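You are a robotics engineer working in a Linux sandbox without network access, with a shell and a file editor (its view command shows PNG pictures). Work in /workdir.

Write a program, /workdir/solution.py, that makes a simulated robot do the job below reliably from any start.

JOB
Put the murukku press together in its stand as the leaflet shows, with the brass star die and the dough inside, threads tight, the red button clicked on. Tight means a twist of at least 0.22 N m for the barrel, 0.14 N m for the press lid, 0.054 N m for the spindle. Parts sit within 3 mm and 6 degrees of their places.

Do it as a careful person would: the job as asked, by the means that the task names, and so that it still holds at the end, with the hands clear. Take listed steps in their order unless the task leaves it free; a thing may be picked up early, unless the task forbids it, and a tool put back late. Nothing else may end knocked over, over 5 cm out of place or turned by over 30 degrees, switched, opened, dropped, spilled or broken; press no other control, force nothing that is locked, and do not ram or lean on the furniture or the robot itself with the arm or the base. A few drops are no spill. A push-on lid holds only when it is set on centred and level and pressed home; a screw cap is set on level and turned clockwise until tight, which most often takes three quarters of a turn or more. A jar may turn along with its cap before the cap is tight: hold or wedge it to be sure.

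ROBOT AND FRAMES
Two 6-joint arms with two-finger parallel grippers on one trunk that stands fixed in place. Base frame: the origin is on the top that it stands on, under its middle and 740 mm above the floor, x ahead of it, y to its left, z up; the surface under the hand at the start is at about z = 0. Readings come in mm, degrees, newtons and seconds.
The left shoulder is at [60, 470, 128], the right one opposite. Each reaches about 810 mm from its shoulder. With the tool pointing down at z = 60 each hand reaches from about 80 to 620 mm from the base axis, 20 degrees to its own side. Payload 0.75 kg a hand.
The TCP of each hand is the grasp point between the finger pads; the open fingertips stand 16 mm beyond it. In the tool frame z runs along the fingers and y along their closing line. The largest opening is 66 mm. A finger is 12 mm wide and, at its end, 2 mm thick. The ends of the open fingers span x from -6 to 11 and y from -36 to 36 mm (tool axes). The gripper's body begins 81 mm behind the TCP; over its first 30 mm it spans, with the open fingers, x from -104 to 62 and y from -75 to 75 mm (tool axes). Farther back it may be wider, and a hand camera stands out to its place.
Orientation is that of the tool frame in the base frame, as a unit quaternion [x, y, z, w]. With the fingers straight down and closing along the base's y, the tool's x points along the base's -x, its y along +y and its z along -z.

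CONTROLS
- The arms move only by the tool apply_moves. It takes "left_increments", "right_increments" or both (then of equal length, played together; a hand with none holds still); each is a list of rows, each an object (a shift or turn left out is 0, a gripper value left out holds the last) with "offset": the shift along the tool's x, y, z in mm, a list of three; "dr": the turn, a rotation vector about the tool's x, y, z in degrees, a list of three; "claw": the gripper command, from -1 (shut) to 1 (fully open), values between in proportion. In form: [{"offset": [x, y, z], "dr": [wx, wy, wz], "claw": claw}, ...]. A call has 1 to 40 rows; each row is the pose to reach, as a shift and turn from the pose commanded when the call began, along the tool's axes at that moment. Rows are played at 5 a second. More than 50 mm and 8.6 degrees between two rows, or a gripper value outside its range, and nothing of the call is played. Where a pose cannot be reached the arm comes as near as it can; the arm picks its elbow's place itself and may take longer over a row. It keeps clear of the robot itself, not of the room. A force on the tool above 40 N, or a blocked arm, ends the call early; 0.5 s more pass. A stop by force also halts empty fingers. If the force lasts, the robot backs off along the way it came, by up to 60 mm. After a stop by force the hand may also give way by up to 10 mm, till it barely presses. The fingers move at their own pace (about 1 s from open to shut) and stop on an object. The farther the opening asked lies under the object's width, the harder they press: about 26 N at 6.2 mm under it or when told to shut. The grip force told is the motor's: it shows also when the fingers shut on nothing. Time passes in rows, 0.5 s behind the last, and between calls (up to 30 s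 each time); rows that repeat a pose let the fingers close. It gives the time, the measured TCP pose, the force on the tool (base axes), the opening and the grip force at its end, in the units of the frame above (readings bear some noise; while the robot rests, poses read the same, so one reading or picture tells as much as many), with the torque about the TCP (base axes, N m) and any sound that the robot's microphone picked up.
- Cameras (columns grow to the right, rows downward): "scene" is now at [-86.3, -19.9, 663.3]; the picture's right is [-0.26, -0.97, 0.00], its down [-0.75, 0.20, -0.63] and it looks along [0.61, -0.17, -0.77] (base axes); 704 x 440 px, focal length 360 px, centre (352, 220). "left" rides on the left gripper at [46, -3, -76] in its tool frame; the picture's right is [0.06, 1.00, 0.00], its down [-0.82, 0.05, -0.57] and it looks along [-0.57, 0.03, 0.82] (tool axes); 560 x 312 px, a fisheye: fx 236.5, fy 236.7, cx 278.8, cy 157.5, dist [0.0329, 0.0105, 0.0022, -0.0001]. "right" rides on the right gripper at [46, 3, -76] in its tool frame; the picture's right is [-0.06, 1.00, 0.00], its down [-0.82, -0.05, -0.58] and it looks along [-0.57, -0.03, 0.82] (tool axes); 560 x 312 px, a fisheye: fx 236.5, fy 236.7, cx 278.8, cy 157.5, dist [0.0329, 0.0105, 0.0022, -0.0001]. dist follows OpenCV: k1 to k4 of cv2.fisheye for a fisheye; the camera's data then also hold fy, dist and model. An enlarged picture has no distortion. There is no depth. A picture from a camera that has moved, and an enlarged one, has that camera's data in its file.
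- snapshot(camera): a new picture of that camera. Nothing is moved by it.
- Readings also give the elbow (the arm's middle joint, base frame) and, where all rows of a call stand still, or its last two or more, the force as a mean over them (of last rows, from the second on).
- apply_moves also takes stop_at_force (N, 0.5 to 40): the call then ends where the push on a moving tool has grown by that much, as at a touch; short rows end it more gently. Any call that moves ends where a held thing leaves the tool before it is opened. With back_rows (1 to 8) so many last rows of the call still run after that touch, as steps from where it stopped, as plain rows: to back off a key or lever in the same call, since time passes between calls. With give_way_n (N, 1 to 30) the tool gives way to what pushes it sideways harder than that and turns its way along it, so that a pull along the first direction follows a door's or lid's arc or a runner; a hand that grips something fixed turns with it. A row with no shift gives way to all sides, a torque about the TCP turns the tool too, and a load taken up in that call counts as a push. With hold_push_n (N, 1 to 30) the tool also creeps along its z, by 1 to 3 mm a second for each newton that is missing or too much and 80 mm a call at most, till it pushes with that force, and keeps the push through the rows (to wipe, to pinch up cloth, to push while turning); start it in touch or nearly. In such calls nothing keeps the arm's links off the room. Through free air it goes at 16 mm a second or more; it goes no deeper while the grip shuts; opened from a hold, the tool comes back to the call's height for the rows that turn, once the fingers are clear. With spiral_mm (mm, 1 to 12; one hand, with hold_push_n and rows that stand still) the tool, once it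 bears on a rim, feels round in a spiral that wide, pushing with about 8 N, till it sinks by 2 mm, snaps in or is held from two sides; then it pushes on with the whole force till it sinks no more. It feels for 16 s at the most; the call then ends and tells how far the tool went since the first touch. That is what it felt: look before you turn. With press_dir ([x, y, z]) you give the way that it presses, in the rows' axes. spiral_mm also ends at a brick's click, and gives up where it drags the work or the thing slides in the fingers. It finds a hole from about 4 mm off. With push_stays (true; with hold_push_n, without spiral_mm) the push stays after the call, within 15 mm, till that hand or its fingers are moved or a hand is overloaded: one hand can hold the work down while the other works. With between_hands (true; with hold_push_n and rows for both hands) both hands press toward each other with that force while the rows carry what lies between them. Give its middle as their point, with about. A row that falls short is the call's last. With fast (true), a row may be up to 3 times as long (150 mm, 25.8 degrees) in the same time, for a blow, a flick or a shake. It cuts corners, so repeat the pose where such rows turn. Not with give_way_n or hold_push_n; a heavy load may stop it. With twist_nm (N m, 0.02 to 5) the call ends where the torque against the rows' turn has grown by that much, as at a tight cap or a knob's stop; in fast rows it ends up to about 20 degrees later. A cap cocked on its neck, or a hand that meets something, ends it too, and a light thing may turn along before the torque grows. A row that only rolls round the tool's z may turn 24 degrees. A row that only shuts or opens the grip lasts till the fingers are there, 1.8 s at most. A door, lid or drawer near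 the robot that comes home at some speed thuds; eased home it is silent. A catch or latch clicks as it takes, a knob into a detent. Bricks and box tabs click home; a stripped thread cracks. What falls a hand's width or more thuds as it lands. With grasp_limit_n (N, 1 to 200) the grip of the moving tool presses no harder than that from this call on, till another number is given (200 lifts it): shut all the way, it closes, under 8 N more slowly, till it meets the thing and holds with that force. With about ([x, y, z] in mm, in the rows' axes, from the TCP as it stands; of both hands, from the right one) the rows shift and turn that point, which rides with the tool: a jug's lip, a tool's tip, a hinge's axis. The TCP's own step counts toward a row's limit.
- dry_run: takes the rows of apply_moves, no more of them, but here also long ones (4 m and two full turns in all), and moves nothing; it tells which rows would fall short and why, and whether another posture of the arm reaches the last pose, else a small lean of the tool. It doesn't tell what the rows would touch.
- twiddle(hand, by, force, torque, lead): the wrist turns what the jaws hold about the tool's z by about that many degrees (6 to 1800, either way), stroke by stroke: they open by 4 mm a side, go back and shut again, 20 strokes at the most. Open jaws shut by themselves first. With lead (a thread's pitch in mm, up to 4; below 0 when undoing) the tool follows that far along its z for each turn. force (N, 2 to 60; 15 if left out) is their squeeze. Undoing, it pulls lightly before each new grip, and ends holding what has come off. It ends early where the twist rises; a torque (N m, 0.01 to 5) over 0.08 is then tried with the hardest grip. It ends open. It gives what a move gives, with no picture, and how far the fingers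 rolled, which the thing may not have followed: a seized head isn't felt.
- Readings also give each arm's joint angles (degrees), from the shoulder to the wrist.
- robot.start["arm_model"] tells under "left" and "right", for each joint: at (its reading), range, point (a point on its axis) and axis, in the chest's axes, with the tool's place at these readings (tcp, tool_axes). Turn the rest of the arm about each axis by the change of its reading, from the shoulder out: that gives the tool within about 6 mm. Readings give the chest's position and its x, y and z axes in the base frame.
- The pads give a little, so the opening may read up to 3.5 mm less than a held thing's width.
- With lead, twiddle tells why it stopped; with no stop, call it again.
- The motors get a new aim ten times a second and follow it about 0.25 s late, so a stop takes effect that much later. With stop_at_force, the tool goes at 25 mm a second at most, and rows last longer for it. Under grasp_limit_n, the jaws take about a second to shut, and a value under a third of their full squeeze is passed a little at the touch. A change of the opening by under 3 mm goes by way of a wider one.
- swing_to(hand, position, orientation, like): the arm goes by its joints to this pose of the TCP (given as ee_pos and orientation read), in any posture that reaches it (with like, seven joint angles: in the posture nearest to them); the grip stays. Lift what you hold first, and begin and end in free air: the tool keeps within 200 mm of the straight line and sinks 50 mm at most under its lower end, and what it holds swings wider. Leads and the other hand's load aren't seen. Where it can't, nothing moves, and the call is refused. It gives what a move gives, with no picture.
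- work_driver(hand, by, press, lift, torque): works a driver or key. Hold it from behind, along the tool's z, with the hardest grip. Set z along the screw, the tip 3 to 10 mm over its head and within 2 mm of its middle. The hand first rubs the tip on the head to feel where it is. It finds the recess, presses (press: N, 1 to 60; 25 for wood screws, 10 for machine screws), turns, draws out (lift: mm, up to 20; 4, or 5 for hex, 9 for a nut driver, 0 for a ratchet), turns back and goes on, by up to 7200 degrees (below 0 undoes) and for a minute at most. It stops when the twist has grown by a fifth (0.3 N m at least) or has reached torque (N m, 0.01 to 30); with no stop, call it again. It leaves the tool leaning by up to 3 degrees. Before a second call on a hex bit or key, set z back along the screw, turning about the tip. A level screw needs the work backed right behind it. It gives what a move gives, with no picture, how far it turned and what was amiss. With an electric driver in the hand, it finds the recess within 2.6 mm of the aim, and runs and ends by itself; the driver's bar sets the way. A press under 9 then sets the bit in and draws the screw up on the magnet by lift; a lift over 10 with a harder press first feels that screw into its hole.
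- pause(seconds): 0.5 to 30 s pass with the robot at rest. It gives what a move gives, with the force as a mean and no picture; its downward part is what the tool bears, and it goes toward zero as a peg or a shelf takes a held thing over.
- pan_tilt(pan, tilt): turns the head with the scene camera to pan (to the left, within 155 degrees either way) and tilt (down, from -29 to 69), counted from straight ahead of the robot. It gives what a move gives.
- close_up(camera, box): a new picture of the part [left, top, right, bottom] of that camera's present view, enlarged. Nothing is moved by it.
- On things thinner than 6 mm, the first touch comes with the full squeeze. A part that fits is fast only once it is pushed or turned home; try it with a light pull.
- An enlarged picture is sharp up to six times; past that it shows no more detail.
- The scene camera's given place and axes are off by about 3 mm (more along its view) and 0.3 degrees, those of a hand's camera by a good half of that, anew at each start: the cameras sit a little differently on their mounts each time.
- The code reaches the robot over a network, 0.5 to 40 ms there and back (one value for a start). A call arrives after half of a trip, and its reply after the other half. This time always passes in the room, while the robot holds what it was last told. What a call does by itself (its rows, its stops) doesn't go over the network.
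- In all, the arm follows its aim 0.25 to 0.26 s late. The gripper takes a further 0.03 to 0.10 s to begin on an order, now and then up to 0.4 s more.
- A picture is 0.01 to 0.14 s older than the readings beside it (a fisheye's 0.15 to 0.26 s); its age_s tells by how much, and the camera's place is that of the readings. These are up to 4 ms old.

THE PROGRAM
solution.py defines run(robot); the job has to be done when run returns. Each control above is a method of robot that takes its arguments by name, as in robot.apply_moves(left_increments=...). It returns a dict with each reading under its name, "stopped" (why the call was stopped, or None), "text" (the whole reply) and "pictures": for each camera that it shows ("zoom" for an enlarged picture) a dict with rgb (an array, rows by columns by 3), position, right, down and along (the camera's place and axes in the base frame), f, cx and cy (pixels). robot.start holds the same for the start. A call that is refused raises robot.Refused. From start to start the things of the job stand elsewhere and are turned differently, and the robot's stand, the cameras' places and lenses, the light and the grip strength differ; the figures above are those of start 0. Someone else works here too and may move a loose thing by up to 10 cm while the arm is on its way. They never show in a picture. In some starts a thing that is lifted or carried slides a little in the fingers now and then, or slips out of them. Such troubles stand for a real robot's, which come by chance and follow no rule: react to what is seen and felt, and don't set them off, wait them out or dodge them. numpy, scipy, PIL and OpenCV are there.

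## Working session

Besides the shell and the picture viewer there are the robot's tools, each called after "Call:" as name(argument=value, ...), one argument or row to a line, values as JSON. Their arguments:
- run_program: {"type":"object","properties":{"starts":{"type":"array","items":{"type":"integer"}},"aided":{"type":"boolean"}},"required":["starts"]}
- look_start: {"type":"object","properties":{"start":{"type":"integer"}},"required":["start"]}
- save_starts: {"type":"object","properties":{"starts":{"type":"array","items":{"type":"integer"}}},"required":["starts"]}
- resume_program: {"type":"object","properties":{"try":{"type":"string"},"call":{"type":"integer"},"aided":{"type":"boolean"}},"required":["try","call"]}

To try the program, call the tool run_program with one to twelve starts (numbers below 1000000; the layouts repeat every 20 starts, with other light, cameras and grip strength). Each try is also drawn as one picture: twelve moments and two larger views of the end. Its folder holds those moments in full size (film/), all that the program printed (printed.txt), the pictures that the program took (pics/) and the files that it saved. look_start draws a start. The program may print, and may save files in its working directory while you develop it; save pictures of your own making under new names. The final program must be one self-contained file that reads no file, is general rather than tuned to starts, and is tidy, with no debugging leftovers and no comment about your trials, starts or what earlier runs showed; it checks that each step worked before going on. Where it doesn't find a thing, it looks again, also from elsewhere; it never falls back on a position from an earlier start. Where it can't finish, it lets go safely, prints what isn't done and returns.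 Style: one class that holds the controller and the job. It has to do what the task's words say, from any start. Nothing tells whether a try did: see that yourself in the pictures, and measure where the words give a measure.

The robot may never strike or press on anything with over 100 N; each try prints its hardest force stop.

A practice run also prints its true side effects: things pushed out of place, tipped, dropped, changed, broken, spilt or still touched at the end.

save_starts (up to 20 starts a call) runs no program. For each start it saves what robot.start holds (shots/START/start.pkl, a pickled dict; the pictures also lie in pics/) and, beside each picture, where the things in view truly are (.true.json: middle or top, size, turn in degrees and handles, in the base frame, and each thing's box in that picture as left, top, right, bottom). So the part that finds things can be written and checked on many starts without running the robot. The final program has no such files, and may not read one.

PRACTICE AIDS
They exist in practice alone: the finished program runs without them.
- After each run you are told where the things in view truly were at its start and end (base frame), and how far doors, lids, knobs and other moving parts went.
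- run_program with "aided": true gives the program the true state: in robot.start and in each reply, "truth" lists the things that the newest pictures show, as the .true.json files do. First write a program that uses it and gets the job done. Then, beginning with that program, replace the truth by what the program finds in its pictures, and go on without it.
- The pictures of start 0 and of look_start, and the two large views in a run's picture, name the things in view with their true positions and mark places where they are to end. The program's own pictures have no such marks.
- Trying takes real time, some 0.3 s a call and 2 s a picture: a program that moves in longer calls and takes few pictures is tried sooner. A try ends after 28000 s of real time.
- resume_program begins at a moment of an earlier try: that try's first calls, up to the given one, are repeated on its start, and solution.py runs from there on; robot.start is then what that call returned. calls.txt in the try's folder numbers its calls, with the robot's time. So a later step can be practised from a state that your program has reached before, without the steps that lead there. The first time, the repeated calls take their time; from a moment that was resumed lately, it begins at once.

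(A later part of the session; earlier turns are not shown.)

```bash
cd /workdir; ls; ls dev runs | head -120
```

```text
__pycache__
dev
pics
press.py
runs
shots
solution.py
start0
tmp
dev:
__pycache__
exp_to_spindle.py
fitshape.py
hooks.py
hooks_old.py
kin.py
log.txt
looks.txt
mon.sh
plot.py
press_v1.py
press_v2.py
rp.py
sh.py
shapes.py
sol_dev.py
sv.py
t_plan.py
t_spot.py
t_survey.py
util.py
vis.py

runs:
002_start11
003_start17
004_start17
005_start17
006_start1
006_start12
006_start15
006_start4
006_start7
006_start9
007_start15
008_start15
008_start17
009_start15
010_start15
010_start16
011_start13
011_start16
012_start16
012_start8
013_start15
013_start16
014_start16
015_start13
015_start16
016_start16
017_start16
017_start17
018_start16
018_start17
019_start0
019_start1
019_start2
019_start3
019_start4
019_start5
019_start6
019_start7
019_start8
019_start9
020_start10
020_start11
020_start13
020_start14
020_start16
020_start17
020_start18
020_start19
021_start13
021_start17
021_start5
022_start0
022_start1
022_start11
022_start14
022_start16
022_start18
022_start2
022_start4
022_start8
```

```bash
cd /workdir; sed -n 1,420p press.py
```

```text
"""Assemble the murukku press: model-based vision, closed-loop placing, checked steps.

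Lengths are in mm, poses are 4 x 4 matrices in the base frame. A part's own frame has its
origin in the middle of its foot and z along its axis.
"""
import itertools
from functools import lru_cache
from types import SimpleNamespace

import cv2
import numpy as np
from scipy.linalg import block_diag
from scipy.spatial import ConvexHull
from scipy.spatial.transform import Rotation

# ---------------------------------------------------------------- poses

UP = np.array([0.0, 0.0, 1.0])


def shift(x=0.0, y=0.0, z=0.0):
    pose = np.eye(4)
    pose[:3, 3] = x, y, z
    return pose


def turn(axis, degrees):
    c, s = np.cos(np.radians(degrees)), np.sin(np.radians(degrees))
    i, j = (axis + 1) % 3, (axis + 2) % 3
    pose = np.eye(4)
    pose[i, i], pose[i, j], pose[j, i], pose[j, j] = c, -s, s, c
    return pose


def inv(pose):
    out = np.eye(4)
    out[:3, :3] = pose[:3, :3].T
    out[:3, 3] = -pose[:3, :3].T @ pose[:3, 3]
    return out


def carry(pose, points):
    return points @ pose[:3, :3].T + pose[:3, 3]


def to_vector(pose):
    return np.r_[pose[:3, 3], cv2.Rodrigues(np.ascontiguousarray(pose[:3, :3]))[0].ravel()]


def from_vector(vector):
    pose = shift(*vector[:3])
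    pose[:3, :3] = cv2.Rodrigues(np.array(vector[3:], float))[0]
    return pose


def between(a, b, share):
    return a @ from_vector(to_vector(inv(a) @ b) * share)


def apart(a, b):
    """Distance (mm) and angle (degrees) between two poses."""
    step = to_vector(inv(a) @ b)
    return np.linalg.norm(step[:3]), np.degrees(np.linalg.norm(step[3:]))


def yaw_of(pose):
    return np.degrees(np.arctan2(pose[1, 0] - pose[0, 1], pose[0, 0] + pose[1, 1]))


def tilt_of(pose):
    return np.degrees(np.arccos(np.clip(pose[2, 2], -1, 1)))


def wrap(degrees, period=360.0):
    return (degrees + period / 2) % period - period / 2


def pointing(heading, pitch):
    """Fingers down, leaning forward by pitch along heading, with the camera trailing."""
    return turn(2, heading) @ turn(1, 180 - pitch)


# ---------------------------------------------------------------- the arms

SIDE = {"left": -1, "right": 1}
JOINT_LOW = np.array([-170, -100, 24, -150, 14, -168.0])
JOINT_HIGH = np.array([170, 66, 172, 150, 122, 168.0])
STICTION = np.array([0.26, 0.7, 0.35, 0.13, 0.12, 0.25])   # degrees of aim that friction swallows
LASTING = np.array([0.9, 0.9, 1.0, 2.5, 2.5, 3.0, 6, 6, 6])          # how far the joints (degrees) and the
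PASSING = np.array([0.15, 0.15, 0.2, 0.4, 0.4, 0.4, 0.8, 0.8, 0.8])  # shoulder (mm) lie off their readings
GIVE = np.array([0.6, 0.4, 0.3, 0.5, 0.5, 3.0])            # degrees that a joint yields to 1 N m
LEVER = np.array([9.0, 9.0, 7.0, 3.0, 3.5, 0.6])           # mm at the fingers for a degree


def shoulder(hand):
    return np.array([60.0, -470.0 * SIDE[hand], 128.0])


def link_frames(hand, joints):
    """The frames of the six joints and, last, of the tool."""
    side, frames = SIDE[hand], [shift(*shoulder(hand))]
    links = (((0, 0, 0), 2, side), ((0, 0, 0), 1, 1), ((59.55, 0, 300), 1, 1),
             ((0, 0, 200), 2, side), ((0, 0, 100), 1, 1), ((0, 0, 199.75), 2, side))
    for (offset, axis, sense), angle in zip(links, joints):
        frames.append(frames[-1] @ shift(*offset) @ turn(axis, sense * angle))
    return frames[1:]


def tool_pose(hand, joints):
    return link_frames(hand, joints)[-1]


def joints_for(hand, pose):
    """Elbow-up joint angles for a tool pose; beyond reach the elbow comes out straight."""
    side, upper, fore = SIDE[hand], np.hypot(59.55, 300), 300.0
    crook = np.arctan2(59.55, 300)
    x, y, z = pose[:3, 3] - 199.75 * pose[:3, 2] - shoulder(hand)
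    bend = np.arccos(np.clip((x * x + y * y + z * z - upper ** 2 - fore ** 2) / (2 * upper * fore), -1, 1))
    lift = np.arctan2(np.hypot(x, y), z) - np.arctan2(fore * np.sin(bend), upper + fore * np.cos(bend)) - crook
    waist = np.arctan2(y, x)
    wrist = (turn(2, np.degrees(waist)) @ turn(1, np.degrees(lift + bend + crook)))[:3, :3].T @ pose[:3, :3]
    return np.degrees([side * waist, lift, bend + crook, side * np.arctan2(wrist[1, 2], wrist[0, 2]),
                       np.arccos(np.clip(wrist[2, 2], -1, 1)), side * np.arctan2(wrist[2, 1], -wrist[2, 0])])


# ---------------------------------------------------------------- shapes

def cone(radius, z0, z1, top=None, x=0.0, hole=False):
    top = radius if top is None else top
    rim = np.exp(2j * np.pi * np.arange(20) / 20)
    corners = [(x + r * c.real, r * c.imag, z) for r, z in ((radius, z0), (top, z1)) for c in rim]
    return SimpleNamespace(planes=None, rims=((radius, z0), (top, z1)), x=x, hole=hole, corners=np.array(corners))


def hull(corners, hole=False):
    corners = np.array(corners, float)
    solid = ConvexHull(corners)
    creases = [corners[np.delete(face, k)] for i, face in enumerate(solid.simplices)
               for k, j in enumerate(solid.neighbors[i])
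               if j > i and solid.equations[i, :3] @ solid.equations[j, :3] < 0.97]
    return SimpleNamespace(planes=np.unique(solid.equations.round(4), axis=0), creases=creases,
                           hole=hole, corners=corners)


def hexagon(flats, z0, z1, top=None, hole=False):
    rim = np.exp(1j * np.radians(30 + 60 * np.arange(6))) / np.sqrt(3)
    return hull([(c.real, c.imag, z) for width, z in ((flats, z0), (top or flats, z1)) for c in width * rim], hole)


def box(xs, ys, zs):
    return hull([(x, y, z) for x in xs for y in ys for z in zs])


@lru_cache(maxsize=128)
def fingers(opening):
    corners = ((-1.5, 0, 16.7), (8.4, 0, 16.7), (-1.5, 1.7, 16.7), (8.4, 1.7, 16.7), (-24, 6.3, -45), (21, 6.3, -45),
               (-18, 30, -45), (22, 32, -42), (26, 6, -62), (26, 34, -62), (-24, 6, -81), (-24, 34, -81),
               (20, 6, -81), (20, 34, -81))
    return [hull([(x, side * (y + opening / 2), z) for x, y, z in corners]) for side in (1, -1)]


def finger_outline(opening):
    """The straight edges of the fingers that their own camera sees against the background."""
    lines = (((8.0, 0, 16.85), (-1.0, 0, 16.85)), ((-2.5, 0.24, 14.4), (-24.04, 6.28, -45)),
             ((8.8, 2.45, 15.0), (14.9, 16.8, -16.3)))
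    creases = [(np.array(line) + [0, opening / 2, 0]) * [1, side, 1] for line in lines for side in (1, -1)]
    return [SimpleNamespace(planes=np.array([[0, 0, 0, 1e3]]), creases=creases, hole=False,
                            corners=np.vstack(creases))]


PALM = [box((-22, 20), (-75, 75), (-115, -81)), box((36, 62), (-12, 12), (-96, -72)),
        box((-106, -20), (-25, 25), (-145, -83)), box((-28, 28), (-30, 30), (-225, -111))]
FOREARM = box((-32, 32), (-36, 36), (-200, 125))
DIE = [cone(23.5, 0, 3)]
SHAPES = {
    "board": [box((-200, 330), (-440, 440), (-12, 0))],
    "leaflet": [hull([(x, y, z) for y in (-210, 210) for x, z in ((-96, 0), (96, 0), (96, 265), (85, 265))])],
    "mat": [cone(40, 0, 2)],
    "pedestal": [cone(12, 0, 12)],
    "holder": [cone(12.5, 0, 25), cone(6.5, 0, 25, hole=True)],
    "stand": [cone(70, 0, 15), cone(70, 15, 18, 67), cone(39, 18, 26), cone(39, 26, 28, 37),
              hexagon(55, 18, 28, hole=True)],
    "sev die": DIE,
    "ribbon die": DIE,
    "cup": [hexagon(54, 0, 22.8), hexagon(54, 22.8, 24, 51.6), cone(24.4, 22.8, 24, 25.6, hole=True),
            cone(24.4, 13, 22.8, hole=True), cone(18.4, 0, 13, hole=True)],
    "star die": DIE,
    "barrel": [cone(24, 0.5, 94.3), cone(24, 94.3, 95, 23.3), cone(22, 0, 95, hole=True)],
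    "dough": [cone(19, 2.5, 57.5)],
    "piston": [cone(20.5, 0.5, 10), cone(20.5, 10, 11, 19.5), cone(8, 11, 30.7), cone(8, 30.7, 32, 6.7)],
    "lid": [cone(28.4, 0.5, 14, 28.1), cone(11, 14, 28), cone(5.5, 26.3, 28, 7, hole=True), cone(5.5, 9, 26.3, hole=True)],
    "spindle": [cone(5, 0, 60), cone(11.1, 60, 70.8), cone(11.1, 70.8, 71.8, 10.1), hexagon(9, 71.8, 82.5),
                cone(3, 82.5, 93), cone(3, 93, 94, 2)],
    "crank": [cone(11, 0.3, 10.2), box((10, 70), (-6, 6), (3, 7)), cone(5, 9, 19.5, 9.9, x=64), cone(9.9, 19.5, 32, 11.5, x=64),
              cone(11.5, 32, 40.5, 10.6, x=64), cone(10.6, 40.5, 47, 7, x=64), hexagon(9.6, 0, 10.2, hole=True)],
    "button": [cone(9, 0, 12.8), cone(9, 12.8, 16, 6)],
}


def inside(shape, points, grow=0.0):
    filled = np.zeros(points.shape[:-1], bool)
    for solid in shape:
        margin = -grow if solid.hole else grow
        if solid.planes is not None:
            hit = (points @ solid.planes[:, :3].T + solid.planes[:, 3]).max(-1) < margin
        else:
            (r0, z0), (r1, z1) = solid.rims
            z = points[..., 2]
            radius = r0 + (r1 - r0) * np.clip((z - z0) / (z1 - z0), 0, 1)
            ends = abs(margin) if solid.hole else max(margin, 0.0)
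            hit = (z > z0 - ends) & (z < z1 + ends) & (np.hypot(points[..., 0] - solid.x, points[..., 1]) < radius + margin)
        filled = filled & ~hit if solid.hole else filled | hit
    return filled


def corners_of(shape):
    return np.vstack([solid.corners for solid in shape if not solid.hole])


def edge_points(shape, eye, step):
    """Points, with their directions, on the creases of a shape and on its limbs as seen from eye."""
    points, directions, done = [np.zeros((0, 3))], [np.zeros((0, 3))], set()

    def add_line(a, b):
        length = np.linalg.norm(b - a)
        count = int(length / step)
        points.append(a + np.outer((np.arange(count) + 0.5) / max(count, 1), b - a))
        directions.append(np.tile((b - a) / length, (count, 1)))

    for solid in shape:
        if solid.planes is not None:
            for a, b in solid.creases:
                add_line(a, b)
            continue
        for radius, z in solid.rims:
            if (radius, z, solid.x) not in done:
                done.add((radius, z, solid.x))
                count = max(12, int(2 * np.pi * radius / step))
                rim = np.exp(2j * np.pi * np.arange(count) / count)
                points.append(np.c_[solid.x + radius * rim.real, radius * rim.imag, np.full(count, z)])
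                directions.append(np.c_[-rim.imag, rim.real, np.zeros(count)])
        (r0, z0), (r1, z1) = solid.rims
        toward = complex(eye[0] - solid.x, eye[1])
        cosine = (r0 + (r1 - r0) * (eye[2] - z0) / (z1 - z0)) / (abs(toward) + 1e-9)
        if not solid.hole and abs(cosine) < 1:
            for c in np.exp(1j * (np.angle(toward) + np.array([1, -1]) * np.arccos(cosine))):
                add_line(*[np.array([solid.x + r * c.real, r * c.imag, z]) for r, z in solid.rims])
    return np.vstack(points), np.vstack(directions)


def hidden(points, eye, shape, pose, grow):
    """Which points a shape hides from the eye."""
    local = carry(inv(pose), points)
    sight = carry(inv(pose), eye) - local
    length = np.linalg.norm(sight, axis=1)
    sight = sight / length[:, None] + 1e-12
    corners, pad = corners_of(shape), max(grow, 0.0)
    a, b = (corners.min(0) - pad - local) / sight, (corners.max(0) + pad - local) / sight
    enter, leave = np.maximum(np.minimum(a, b).max(1), 0.5), np.minimum(np.maximum(a, b).min(1), length)
    crossing = np.flatnonzero(leave > enter)
    out = np.zeros(len(points), bool)
    if len(crossing):
        along = enter[crossing, None] + np.outer((leave - enter)[crossing], np.linspace(0, 1, 32) ** 1.4)
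        out[crossing] = inside(shape, local[crossing, None] + along[..., None] * sight[crossing, None], grow).any(1)
    return out


def skin(shape, step):
    """Points all over the outside of a shape, for clearance checks."""
    solids = [solid for solid in shape if not solid.hole]
    return np.vstack([edge_points(solids, np.array(eye), step)[0] for eye in ((1e4, 0, 0), (0, 1e4, 0))])


WRAPS = {name: hull(corners_of(shape)) for name, shape in SHAPES.items()}
SKINS = {name: skin(shape, 30.0 if name in ("board", "leaflet") else 7.0) for name, shape in SHAPES.items()}
SKINS["leaflet"] = np.array([(x, y, 265 * (x + 96) / 181) for x in range(-96, 90, 15) for y in range(-210, 211, 21)])
COLOURS = {"stand": "black", "barrel": "brass", "lid": "brass", "cup": "brass", "piston": "brass", "star die": "brass",
           "dough": "pale", "spindle": "steel", "crank": "wood", "button": "red"}


def painted(name):
    """The solids of a part that bear its colour."""
    return SHAPES[name][2:6] if name == "crank" else SHAPES[name]


def core(shape):
    """Points scattered through the inside of a shape."""
    corners = corners_of(shape)
    points = np.random.default_rng(0).uniform(corners.min(0), corners.max(0), (2000, 3))
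    return points[inside(shape, points)][:80]


CORES = {name: core(painted(name)) for name in COLOURS}


# ---------------------------------------------------------------- pictures

def camera_pose(picture):
    u, _, v = np.linalg.svd(np.c_[picture["right"], picture["down"], picture["along"]])
    pose = shift(*picture["position"])
    pose[:3, :3] = u @ v
    return pose


def project(picture, camera, points):
    camera = camera.astype(points.dtype)
    local = (points - camera[:3, 3]) @ camera[:3, :3]
    if picture.get("dist") is None:
        plane = local[..., :2] / np.maximum(local[..., 2:], 1e-3)
    else:
        off_axis = np.maximum(np.hypot(local[..., 0], local[..., 1]), 1e-9)
        angle = np.arctan2(off_axis, local[..., 2])
        bent = angle * np.polyval(np.array([*picture["dist"][::-1], 1], points.dtype), angle ** 2)
        plane = local[..., :2] * (bent / off_axis)[..., None]
    return plane * [picture["f"], picture.get("fy") or picture["f"]] + [picture["cx"] - 0.5, picture["cy"] - 0.5]


def sight_lines(picture, camera, pixels):
    plane = (np.asarray(pixels, float) - [picture["cx"] - 0.5, picture["cy"] - 0.5]) / picture["f"]
    bent = np.maximum(np.linalg.norm(plane, axis=-1, keepdims=True), 1e-9)
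    if picture.get("dist") is None:
        angle = np.arctan(bent)
    else:
        angle = bent
        for _ in range(8):
            angle = bent / np.polyval([*picture["dist"][::-1], 1.0], angle ** 2)
    return np.concatenate([plane * np.sin(angle) / bent, np.cos(angle)], -1) @ camera[:3, :3].T


def at_height(picture, camera, pixels, z):
    lines = sight_lines(picture, camera, pixels)
    return camera[:3, 3] + lines * (z - camera[2, 3]) / np.minimum(lines[..., 2:], -1e-3)


def in_view(picture, pixels):
    height, width = picture["rgb"].shape[:2]
    seen = (pixels > 3).all(-1) & (pixels[..., 0] < width - 4) & (pixels[..., 1] < height - 4)
    if picture.get("dist") is not None:
        seen &= np.linalg.norm(pixels - [picture["cx"], picture["cy"]], axis=-1) < 1.12 * picture["f"]
    return seen


def visible_edges(picture, camera, shape, pose, screens=(), spacing=4.0):
    """The edge points of a shape that a picture should show; screens are (shape, pose, margin)."""
    eye = camera[:3, 3]
    step = np.clip(spacing * np.linalg.norm(eye - pose[:3, 3]) / picture["f"], 0.6, 10.0)
    points, directions = edge_points(shape, carry(inv(pose), eye), step)
    points, directions = carry(pose, points), directions @ pose[:3, :3].T
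    keep = in_view(picture, project(picture, camera, points))
    for screen in [(shape, pose, -0.15), *screens]:
        points, directions = points[keep], directions[keep]
        keep = ~hidden(points, eye, *screen) if len(points) else np.zeros(0, bool)
    return points[keep], directions[keep]


def smooth(picture):
    if "smooth" not in picture:
        picture["smooth"] = cv2.GaussianBlur(16 * np.sqrt(picture["rgb"].astype(np.float32) + 8), (0, 0), 0.7)
    return picture["smooth"]


def edge_normals(picture, camera, points, directions):
    pixels = project(picture, camera, points)
    along = project(picture, camera, points + 0.1 * directions) - pixels
    along /= np.linalg.norm(along, axis=1, keepdims=True) + 1e-12
    return pixels, np.c_[-along[:, 1], along[:, 0]]


def nearest_edges(picture, pixels, normals, reach):
    """Offset along each normal to the likeliest edge within reach pixels, and that edge's strength."""
    steps = np.arange(-np.ceil(reach) - 2, np.ceil(reach) + 3)
    profile = 0
    for side in (-1.5, 0.0, 1.5):
        grid = ((pixels + side * normals[:, ::-1] * [1, -1])[:, None] + steps[:, None] * normals[:, None]).astype(np.float32)
        profile = profile + cv2.remap(smooth(picture), grid, None, cv2.INTER_LINEAR, borderMode=cv2.BORDER_REPLICATE) / 3
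    slope = np.linalg.norm(profile[:, 2:] - profile[:, :-2], axis=2) / 2
    before, here, after, steps = slope[:, :-2], slope[:, 1:-1], slope[:, 2:], steps[2:-2]
    merit = np.sqrt(np.minimum(here, 40)) * np.exp(-0.5 * (steps / (0.7 * reach)) ** 2)
    merit *= (here > before) & (here >= after) & (here > 2.0)
    best = np.arange(len(pixels)), merit.argmax(1)
    offset = steps[best[1]] + 0.5 * (before - after)[best] / np.minimum((before - 2 * here + after)[best], -1e-6)
    found = merit[best] > 0
    return offset * found, here[best] * found


def edge_support(picture, pixels, normals, spread):
    """How well the picture bears out edges of these normals, give or take spread pixels (0 to 1 each)."""
    shrink = max(1.0, spread / 3)
    key = "support", round(spread)
    if key not in picture:
        small = cv2.resize(smooth(picture), None, fx=1 / shrink, fy=1 / shrink, interpolation=cv2.INTER_AREA)
        dx, dy = cv2.Sobel(small, -1, 1, 0, scale=1 / 8), cv2.Sobel(small, -1, 0, 1, scale=1 / 8)
        xx, xy, yy = (dx * dx).sum(2), (dx * dy).sum(2), (dy * dy).sum(2)
        power = [np.sqrt(np.abs(xx * c.real ** 2 + 2 * xy * c.real * c.imag + yy * c.imag ** 2))
                 for c in np.exp(1j * np.pi * np.arange(8) / 8).tolist()]
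        maps = []
        for k in range(8):
            clear = np.maximum(power[k] - 1.2 * power[k - 4], 0)
            clear = clear / (clear + 5)
            maps.append(cv2.GaussianBlur(cv2.dilate(clear, np.ones((3, 3), np.uint8)) if spread > 2 else clear, (0, 0), 0.8))
        picture[key] = np.array(maps), shrink
    maps, shrink = picture[key]
    sector = np.round(np.arctan2(normals[..., 1], normals[..., 0]) * 8 / np.pi).astype(int) % 8
    at = ((pixels + 0.5) / shrink).astype(int)
    return maps[sector, np.clip(at[..., 1], 0, maps.shape[1] - 1), np.clip(at[..., 0], 0, maps.shape[2] - 1)]


def leeway(mm, degrees):
    """Root of a pose's covariance, from standard deviations along and about its axes."""
    return np.diag(np.r_[np.broadcast_to(mm, 3), np.radians(np.broadcast_to(degrees, 3))] + 1e-6)


def unknown(pose, mm=0.0, degrees=0.0):
    """A pose to be fitted, with how far it may be off along and about its own axes."""
    return SimpleNamespace(pose=pose.copy(), prior=pose.copy(), spread=leeway(mm, degrees), doubt=None)


def surprise(link):
    """How far a fitted pose lies from its prior, in standard deviations."""
    return np.linalg.solve(link.spread, to_vector(inv(link.prior) @ link.pose))
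```

```bash
cd /workdir; sed -n 420,840p press.py
```

```text
    return np.linalg.solve(link.spread, to_vector(inv(link.prior) @ link.pose))


def product(chain):
    pose = np.eye(4)
    for link in chain:
        pose = pose @ getattr(link, "pose", link)
    return pose


def fit_edges(pictures, eye, bodies, screens, reaches):
    """Fit the unknown links in the chains of the eye and the bodies to the edges in the pictures.

    bodies maps names to (shape, chain), screens lists (shape, chain, margin) that only hide things,
    reaches gives the search width in mm for each round. Returns for each body the share of its
    edge points that were met and their number.
    """
    chains = [eye] + [chain for _, chain in bodies.values()]
    links = list({id(link): link for chain in chains for link in chain if hasattr(link, "pose")}.values())
    column = {id(link): 6 * k for k, link in enumerate(links)}
    spread = block_diag(*[link.spread for link in links])
    samples, tally = {}, {}
    for round_, reach in enumerate(reaches):
        normal_matrix = np.eye(len(spread))
        pull = -np.concatenate([surprise(link) for link in links])
        camera = product(eye)
        poses = {name: product(chain) for name, (_, chain) in bodies.items()}
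        tally = {name: np.zeros(2) for name in bodies}
        for k, picture in enumerate(pictures):
            for name, (shape, chain) in bodies.items():
                pose = poses[name]
                if round_ % 4 == 0:
                    others = [(bodies[other][0], poses[other], -0.15) for other in bodies if other != name]
                    others += [(solid, product(place), margin) for solid, place, margin in screens]
                    points, directions = visible_edges(picture, camera, shape, pose, others)
                    samples[k, name] = carry(inv(pose), points), directions @ pose[:3, :3]
                if len(samples[k, name][0]) < 5:
                    continue
                points, directions = carry(pose, samples[k, name][0]), samples[k, name][1] @ pose[:3, :3].T
                scale = picture["f"] / np.linalg.norm(points - camera[:3, 3], axis=1).mean()
                width = np.clip(reach * scale, 2.0, 30.0)
                pixels, normals = edge_normals(picture, camera, points, directions)
                offset, strength = nearest_edges(picture, pixels, normals, width)
                moved = project(picture, camera, points[:, None] + 0.01 * np.eye(3)) - pixels[:, None]
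                gain = (moved * normals[:, None]).sum(2) / 0.01
                jacobian = np.zeros((len(points), len(spread)))
                for links_here, sense in ((chain, 1), (eye, -1)):
                    for depth, link in enumerate(links_here):
                        if id(link) in column:
                            frame = product(links_here[:depth + 1])
                            twist = np.c_[gain @ frame[:3, :3], np.cross(points - frame[:3, 3], gain) @ frame[:3, :3]]
                            jacobian[:, column[id(link)]:column[id(link)] + 6] += sense * twist
                jacobian = jacobian @ spread
                weight = strength / (strength + 6) / (1 + (offset / (0.4 * width)) ** 2)
                weight /= (0.3 ** 2 + (0.1 * scale) ** 2) * (1 + len(points) / 40)
                normal_matrix += (jacobian.T * weight) @ jacobian
                pull += (jacobian.T * weight) @ offset
                tally[name] += ((strength > 0) & (np.abs(offset) < max(1.2, 0.6 * scale))).sum(), len(points)
        doubt = np.linalg.inv(normal_matrix)
        step = spread @ doubt @ pull
        for link in links:
            own = slice(column[id(link)], column[id(link)] + 6)
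            link.pose, link.doubt = link.pose @ from_vector(step[own]), doubt[own, own]
    return {name: (met / max(count, 1), int(count)) for name, (met, count) in tally.items()}


def best_move(picture, camera, edges, frame, spread, tries=1500):
    """The rigid move of the edges that fits the picture best, and how well (0 to 1).

    edges lists (points, directions) for each thing. The move is drawn in the given frame,
    with the given leeway, and narrowed down round the best draws.
    """
    weight = np.concatenate([np.full(len(points), 1 / (len(points) + 30)) for points, _ in edges])
    if len(weight) < 8:
        return np.eye(4), 0.0
    some = np.linspace(0, len(weight) - 1, min(len(weight), 260)).astype(int)
    points, directions = (np.vstack(column)[some] for column in zip(*edges))
    weight = weight[some] / weight[some].sum()
    pixels, normals = edge_normals(picture, camera, points, directions)
    local, eye = carry(inv(frame), points), inv(frame) @ camera
    random = np.random.default_rng(0)

    def seen(draws):
        moves = draws @ spread.T
        turned = local @ Rotation.from_rotvec(moves[:, 3:]).as_matrix().transpose(0, 2, 1)
        return project(picture, eye, (turned + moves[:, None, :3]).astype(np.float32))

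    free = np.diag(spread) > 1e-5
    draws = random.normal(size=(tries, 6)) * free
    scatter = np.median(np.linalg.norm(seen(draws[:40]) - pixels, axis=2))
    for width in (0.4, 0.2, 0.1, 0.05):
        merit = edge_support(picture, seen(draws), normals, max(2.0, 0.9 * width * scatter)) @ weight
        order = np.argsort(0.003 * (draws ** 2).sum(1) - merit)
        best = draws[order[0]], merit[order[0]]
        draws = np.repeat(draws[order[:int(width * 100)]], int(tries / width / 170), axis=0)
        draws += 0.8 * width * random.normal(size=draws.shape) * free * random.random((len(draws), 1))
    return frame @ from_vector(spread @ best[0]) @ inv(frame), best[1]


def ramp(values, low, high):
    return np.clip((values - low) / (high - low), 0, 1)


def tint(picture, colour):
    """How much each pixel has that colour (0 to 1), judged against the pale ground."""
    if "tints" not in picture:
        logs = np.log(cv2.GaussianBlur(picture["rgb"], (0, 0), 1).astype(np.float32) + 6)
        some = logs[::6, ::6].reshape(-1, 3)
        red, green, blue = (logs - np.median(some[some[:, 1] > np.median(some[:, 1])], axis=0)).transpose(2, 0, 1)
        warm, rich = red - green, green - blue
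        yellow = ramp(rich - warm, 0.08, 0.2) * ramp(warm, -0.2, -0.12)
        glare = ramp(picture["rgb"][..., 0].astype(np.float32), 235, 250)
        grey = ramp(np.abs(warm) + np.abs(rich), 0.3, 0.2)
        picture["tints"] = {
            "brass": yellow * np.maximum(0.3 + 0.7 * ramp(rich, 0.4, 0.6), glare),
            "pale": yellow * ramp(rich, 0.65, 0.45),
            "wood": ramp(warm, 0.15, 0.24) * ramp(rich, 0.08, 0.16) * ramp(rich - warm, 0.3, 0.15),
            "red": ramp(warm - rich, 0.25, 0.45),
            "black": grey * ramp(green, -0.55, -0.75),
            "steel": grey * ramp(cv2.morphologyEx(green, cv2.MORPH_GRADIENT, np.ones((9, 9))), 0.15, 0.35)}
    return picture["tints"][colour]


def resampled(picture, lens, size):
    """A pinhole picture as another lens at the same place would give it."""
    scale = lens["f"] / picture["f"]
    offset = [lens[key] - 0.5 - scale * (picture[key] - 0.5) for key in ("cx", "cy")]
    return cv2.warpAffine(picture["rgb"], np.c_[scale * np.eye(2), offset], size, borderMode=cv2.BORDER_REPLICATE)


def attitudes(name, tilts):
    """The ways in which a part may be turned when it is tipped by one of the tilts."""
    for tilt in tilts:
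        yaws = range(0, 360, 10) if name == "crank" else range(0, 360, 20) if tilt % 180 else [0]
        spins = range(0, 60, 20 if tilt % 180 else 10) if name in ("cup", "stand") else [0]
        for yaw, spin in itertools.product(yaws, spins):
            yield turn(2, yaw) @ turn(0, tilt) @ turn(2, spin)


def outline_of(picture, camera, corners):
    return cv2.convexHull(project(picture, camera, corners).astype(np.float32))[:, 0]


def sample(image, pixels):
    at = np.round(pixels).astype(int)
    return image[np.clip(at[..., 1], 0, image.shape[0] - 1), np.clip(at[..., 0], 0, image.shape[1] - 1)]


def slide_over(picture, camera, name, pose, moves, free):
    """How well a part's edges and colour are met (about 0 to 1) when its image is moved by each of the moves.

    Only the free pixels count.
    """
    points, directions = visible_edges(picture, camera, SHAPES[name], pose, spacing=7.0)
    if len(points) < 8:
        return np.zeros(len(moves))
    pixels, normals = edge_normals(picture, camera, points, directions)
    core = carry(pose, CORES[name])
    inner = project(picture, camera, core)
    rim = outline_of(picture, camera, carry(pose, corners_of(painted(name))))
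    rim = np.vstack([rim, (rim + np.roll(rim, 1, 0)) / 2]) - inner.mean(0)
    margin = 3 * picture["f"] / np.linalg.norm(core[0] - camera[:3, 3])
    halo = inner.mean(0) + rim * (1 + margin / np.linalg.norm(rim, axis=1, keepdims=True))

    def mean(values, places, otherwise):
        weight = sample(free, places + moves[:, None]) * 0.8 + 0.2
        return ((values - otherwise) * (weight > 0.5)).sum(1) / weight.sum(1) + otherwise

    colour = tint(picture, COLOURS[name])
    edges = mean(edge_support(picture, pixels + moves[:, None], normals, 3), pixels, 0.0)
    fill = mean(sample(colour, inner + moves[:, None]), inner, 0.0)
    spill = mean(sample(colour, halo + moves[:, None]), halo, 0.0)
    return edges * fill * (1 - 0.7 * spill) / 0.6


# ---------------------------------------------------------------- the job

BOARD_TOP = 12.0
PINCH = np.array([3.0, 0.0, 12.0])      # where the finger ends hold a thing, in the tool frame
ANY, SIXTHS = range(0, 360, 10), range(0, 360, 60)
FITTINGS = {"leaflet": (233, 200, 0), "mat": (-100, -150, 0), "holder": (20, -250, 0), "pedestal": (30, 250, 0),
            "ribbon die": (30, 170, 12), "sev die": (30, 330, 12)}      # on the board, from the stand


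def hold(height, width, sides=ANY, x=0.0):
    """Where a part is pinched, how wide it is there and from which headings."""
    return SimpleNamespace(site=shift(x, 0, height), width=width, sides=sides)


def step(onto, rest, hover, down, sunk, grasp, toppled, turns=ANY, steepest=50, righting=None, squeeze=200, lean=5):
    """How a part goes in. rest is where its foot comes to lie over the stand's foot; from there it is aimed at the
    height hover, lowered toward down and taken as entered below sunk. toppled lists the tilts it may be found at;
    lean is the tilt in degrees that it may seem to have in its place.
    """
    return SimpleNamespace(**locals())


def thread(height, depth, opening, pitch, travel, stop, tight):
    """Where the fingers turn a part, and the torques read when it has run home and when it is surely tight."""
    return SimpleNamespace(**locals())


STEPS = {
    "cup": step("stand", 18, 14, 4, 7, hold(18, 54, range(30, 360, 60)), (18, 90), SIXTHS, 40),
    "star die": step("cup", 31, 17, None, None, hold(1, 47), (20,), steepest=30, lean=10),
    "barrel": step("cup", 40, 6, -1, 2.5, hold(80, 48), (90,), righting=hold(62, 48)),
    "dough": step("barrel", 34, 100, 55, 70, hold(52, 38), (90,), righting=hold(38, 38), squeeze=12, lean=15),
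    "piston": step("barrel", 94, 39, 15, 25, hold(24, 16), (20, 40, 120), steepest=40, lean=10),
    "lid": step("barrel", 125, 7, -1, 2.5, hold(22.5, 22), (22,)),
    "spindle": step("lid", 147, 3, -2, 2.5, hold(65, 22), (84,), steepest=60),
    "crank": step("spindle", 203, 26, 16, 19.5, hold(7, 22, (0, 180)), (88, -88), SIXTHS, righting=hold(29, 23, x=64)),
    "button": step("spindle", 215, 14, 4, 7.5, hold(10, 18), (90,), lean=12),
}
THREADS = {"barrel": thread(75, 5, 64, 2.0, 6, 0.12, 0.48), "lid": thread(4, 8, 66, 2.0, 6, 0.10, 0.36),
           "spindle": thread(61, -8, 36, 4.0, 16, 0.05, 0.22)}
FIRST_TURN = 44.0       # degrees by which the hand that brings the spindle starts its thread


class Trouble(Exception):
    """A step did not go as planned."""


class PressAssembler:
    """Drives the robot and does the job."""

    def __init__(self, robot):
        self.robot = robot
        self.things = {}
        self.built = ["stand"]
        self.turned = dict.fromkeys(THREADS, 0.0)
        self.dead_ends = []
        self.arms = {hand: SimpleNamespace(error=np.zeros(18), doubt=np.diag(np.r_[LASTING, PASSING] ** 2), joints=None,
                                           slack=np.zeros(6), mount=None, held=None, grip=None, width=0.0, parked=False)
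                     for hand in SIDE}
        self.lenses = robot.start["pictures"]
        self.note(robot.start)
        for hand, arm in self.arms.items():
            arm.mount = inv(self.pose(hand)) @ camera_pose(self.lenses[hand])

    # ------------------------------------------------------------ moving

    def note(self, reply):
        """Take in the readings of a reply."""
        self.reply = reply
        for hand, arm in self.arms.items():
            read = shift(*reply[hand + "_ee_pos"])
            read[:3, :3] = Rotation.from_quat(reply[hand + "_orientation"]).as_matrix()
            joints = joints_for(hand, read)
            if arm.joints is not None:
                way = np.abs(joints - arm.joints) @ LEVER
                self.forget(hand, np.exp(-way / 200), min(way / 8, 0.4))
            arm.joints, arm.opening = joints, reply[hand + "_gripper_width"]
        return reply

    def forget(self, hand, kept, fresh):
        """Let the passing part of the arm's error, the play in its gears, fade and take on new doubt."""
        arm, fade = self.arms[hand], np.repeat([1.0, kept], 9)
        arm.error = arm.error * fade
        arm.doubt = arm.doubt * np.outer(fade, fade)
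        arm.doubt[9:, 9:] += np.diag(PASSING ** 2) * max(1 - kept ** 2, fresh ** 2)

    def pose(self, hand, more=0.0):
        """Where the tool truly is, as well as that is known."""
        arm = self.arms[hand]
        error = arm.error[:9] + arm.error[9:] + more
        return shift(*error[6:]) @ tool_pose(hand, arm.joints + error[:6])

    def reading(self, hand, pose):
        """What the joints read when the tool is truly at pose."""
        error = self.arms[hand].error[:9] + self.arms[hand].error[9:]
        return joints_for(hand, shift(*-error[6:]) @ pose) - error[:6]

    def belief(self, hand):
        """The tool's pose as an unknown to be fitted; its gain leads from the fit back to the arm's error."""
        arm, link = self.arms[hand], unknown(self.pose(hand))
        effect = np.array([to_vector(inv(link.pose) @ self.pose(hand, 0.01 * step)) / 0.01 for step in np.eye(9)]).T
        effect = np.c_[effect, effect]
        link.spread = np.linalg.cholesky(effect @ arm.doubt @ effect.T + leeway(0.1, 0.02) ** 2)
        link.gain = np.linalg.solve(link.spread, effect @ arm.doubt).T
        return link

    def learn(self, hand, link):
        arm = self.arms[hand]
        arm.error = arm.error + link.gain @ surprise(link)
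        arm.doubt = arm.doubt - link.gain @ (np.eye(6) - link.doubt) @ link.gain.T

    def move(self, hand, *goals, speed=40.0, opening=None, touch=False):
        """Go through the goals on straight lines, at speed mm a row; touch tells that the hand may be held up."""
        path = [self.pose(hand)]
        for goal in goals:
            mm, degrees = apart(path[-1], goal)
            count = int(np.ceil(max(mm / speed, degrees / min(7.0, max(2.0, speed / 4)), 1)))
            path += [between(path[-1], goal, k / count) for k in range(1, count + 1)]
        if apart(path[-2], path[-1])[0] > 12:
            path.insert(-1, between(path[-2], path[-1], 0.75))
        self.play(hand, [self.reading(hand, pose) for pose in path[1:]], opening, touch)

    def play(self, hand, steps, opening=None, touch=False):
        """Go through joint readings, aiming past the joints' friction. The arm's slack is how far its aim leads."""
        arm = self.arms[hand]
        before, last, slack = arm.joints, arm.joints, np.clip(arm.slack, -STICTION - 0.25, STICTION + 0.25)
        aim = last_aim = tool_pose(hand, before + arm.slack)
        rows = []
        for joints in steps:
            moving = np.abs(joints - last) * LEVER > 0.2
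            slack = np.where(moving, np.sign(joints - last) * STICTION, slack)
            last = np.where(moving, joints, last)
            goal = tool_pose(hand, joints + slack)
            mm, degrees = apart(last_aim, goal)
            count = int(np.ceil(max(mm / 49, degrees / 8.4, 1)))
            for k in range(1, count + 1):
                change = to_vector(inv(aim) @ between(last_aim, goal, k / count))
                rows.append({"offset": change[:3].tolist(), "dr": np.degrees(change[3:]).tolist()})
            last_aim = goal
        if len(rows) > 40:
            self.play(hand, steps[:len(steps) // 2], opening, touch)
            return self.play(hand, steps[len(steps) // 2:], opening, touch)
        if opening is not None:
            rows[0]["claw"] = float(np.clip(opening / 33 - 1, -1, 1))
        stopped = self.send(hand, rows)
        if stopped:
            raise Trouble(f"the {hand} arm was {stopped}")
        lag = steps[-1] + slack - arm.joints
        arm.slack = lag if touch else np.clip(lag, -STICTION, STICTION)
        if np.abs(steps[-1] - before).max() < 5:
            arm.slack += 0.5 * np.clip(lag - arm.slack, -0.5, 0.5)

    def send(self, hand, rows, **options):
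        """Play rows as they are; returns why they were stopped, if they were."""
        arm = self.arms[hand]
        stopped = self.note(self.robot.apply_moves(**{hand + "_increments": rows}, **options))["stopped"]
        arm.parked = False
        if stopped:
            arm.slack = np.zeros(6)
        return stopped

    def settle(self, hand, goal, point=PINCH, within=0.6, height=2.0, tries=6):
        """Aim at the goal over again till the readings put a point of the hand there; tells whether they do."""
        for k in range(tries + 1):
            miss = carry(self.pose(hand), point) - carry(goal, point)
            if np.hypot(*miss[:2]) < within and abs(miss[2]) < height:
                return True
            if k < tries:
                self.move(hand, goal, speed=8)
        return False

    def bear(self, hand, force):
        """Lean straight down with that force, by aiming each joint off as its load asks; 0 eases off."""
        arm = self.arms[hand]
        frames = link_frames(hand, arm.joints)
        pinch = carry(frames[-1], PINCH)
        axes = [SIDE[hand] * frame[:3, 2] if k in (0, 3, 5) else frame[:3, 1] for k, frame in enumerate(frames)]
        torques = np.array([axis @ np.cross(pinch - frame[:3, 3], -UP) for axis, frame in zip(axes, frames)]) / 1000
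        self.play(hand, [arm.joints + force * torques * GIVE] * 3, touch=True)

    def roll(self, hand, degrees, stride=24.0, **options):
        """Turn the last joint alone, clockwise; returns why it was stopped, if it was."""
        count = max(int(np.ceil(abs(degrees) / stride)), 1)
        return self.send(hand, [{"dr": [0, 0, degrees * k / count]} for k in range(1, count + 1)], **options)

    def rolled(self, hand):
        return SIDE[hand] * self.arms[hand].joints[5]

    def jaws(self, hand, opening, **options):
        slack = self.arms[hand].slack
        self.send(hand, [{"claw": float(np.clip(opening / 33 - 1, -1, 1))}], **options)
        self.arms[hand].slack = slack

    # ------------------------------------------------------------ finding the parts

    def overview(self):
        """One sharp picture of the whole work place, pieced together from enlarged ones."""
        self.note(self.robot.pan_tilt(pan=0, tilt=57))
        wide = self.wide_picture("scene")
        height, width = wide["rgb"].shape[:2]
        whole = dict(wide, rgb=np.zeros((2 * height, 3 * width, 3), np.uint8), f=1150.0, cx=1.5 * width, cy=height)
        for row, column in np.ndindex(2, 3):
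            tile = dict(f=whole["f"], cx=whole["cx"] - column * width, cy=whole["cy"] - row * height)
            corners = np.array([[0, 0], [width, height]]) - [tile["cx"], tile["cy"]]
            frame = corners * wide["f"] / tile["f"] + [wide["cx"], wide["cy"]] + [[-1], [2]]
            zoom = self.robot.close_up(camera="scene", box=[int(v) for v in frame.ravel()])["pictures"]["zoom"]
            sharp, blurred = (resampled(picture, tile, (width, height)) for picture in (zoom, wide))
            gain = np.median((blurred[::8, ::8] + 1.0) / (sharp[::8, ::8] + 1.0), axis=(0, 1))
            whole["rgb"][row * height:(row + 1) * height, column * width:(column + 1) * width] = np.minimum(sharp * gain, 255)
        return whole

    def survey(self):
        """Find the board, with all that is fixed on it, and the loose parts from the head's camera."""
        for hand in SIDE:
            self.park(hand)
        picture = self.overview()
        self.find_parts(picture, self.find_board(picture))

    def find_board(self, picture):
        """Fit the board and the stand, when they are not yet known, and the camera's true pose, which is returned."""
        camera, known = unknown(camera_pose(picture), (3, 3, 5), 0.3), "board" in self.things
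        if known:
            board, stand = (unknown(self.things[name]) for name in ("board", "stand"))
        else:
            merit, pose = self.spot(picture, camera.pose, "stand", [0])
            if merit < 0.25:
                raise Trouble("the stand is not in sight")
            board, stand = unknown(shift(*pose[:3, 3]), (8, 8, 0), (0, 0, 8)), unknown(pose, (6, 6, 0), (0, 0, 5))
            self.shake_down(picture, [camera], board, {"board": (SHAPES["board"], [board])}, [])
        bodies = {name: (SHAPES[name], [board, shift(*offset)]) for name, offset in FITTINGS.items()}
        bodies.update(board=(SHAPES["board"], [board]), stand=(SHAPES["stand"], [stand]))
        screens = [(*bodies["leaflet"], 8.0)]
        marks = {name: body for name, body in bodies.items() if name != "leaflet"}
        if fit_edges([picture], [camera], marks, screens, (10, 8, 6, 4, 3, 2, 1.5, 1.5))["board"][0] < 0.5:
            raise Trouble("the board is not in sight")
        if not known:
            self.things = {name: product(chain) for name, (_, chain) in bodies.items()}
            self.things.update({"spindle": self.things["holder"], "star die": self.things["pedestal"] @ shift(0, 0, 12)})
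        return camera.pose

    def find_parts(self, picture, camera, names=None):
        """Look for loose parts: where they were last seen, then all over, the plainest first.

        One that is out of sight keeps its last known pose.
        """
        missing = list(names or (name for name in STEPS if name not in self.built))
```

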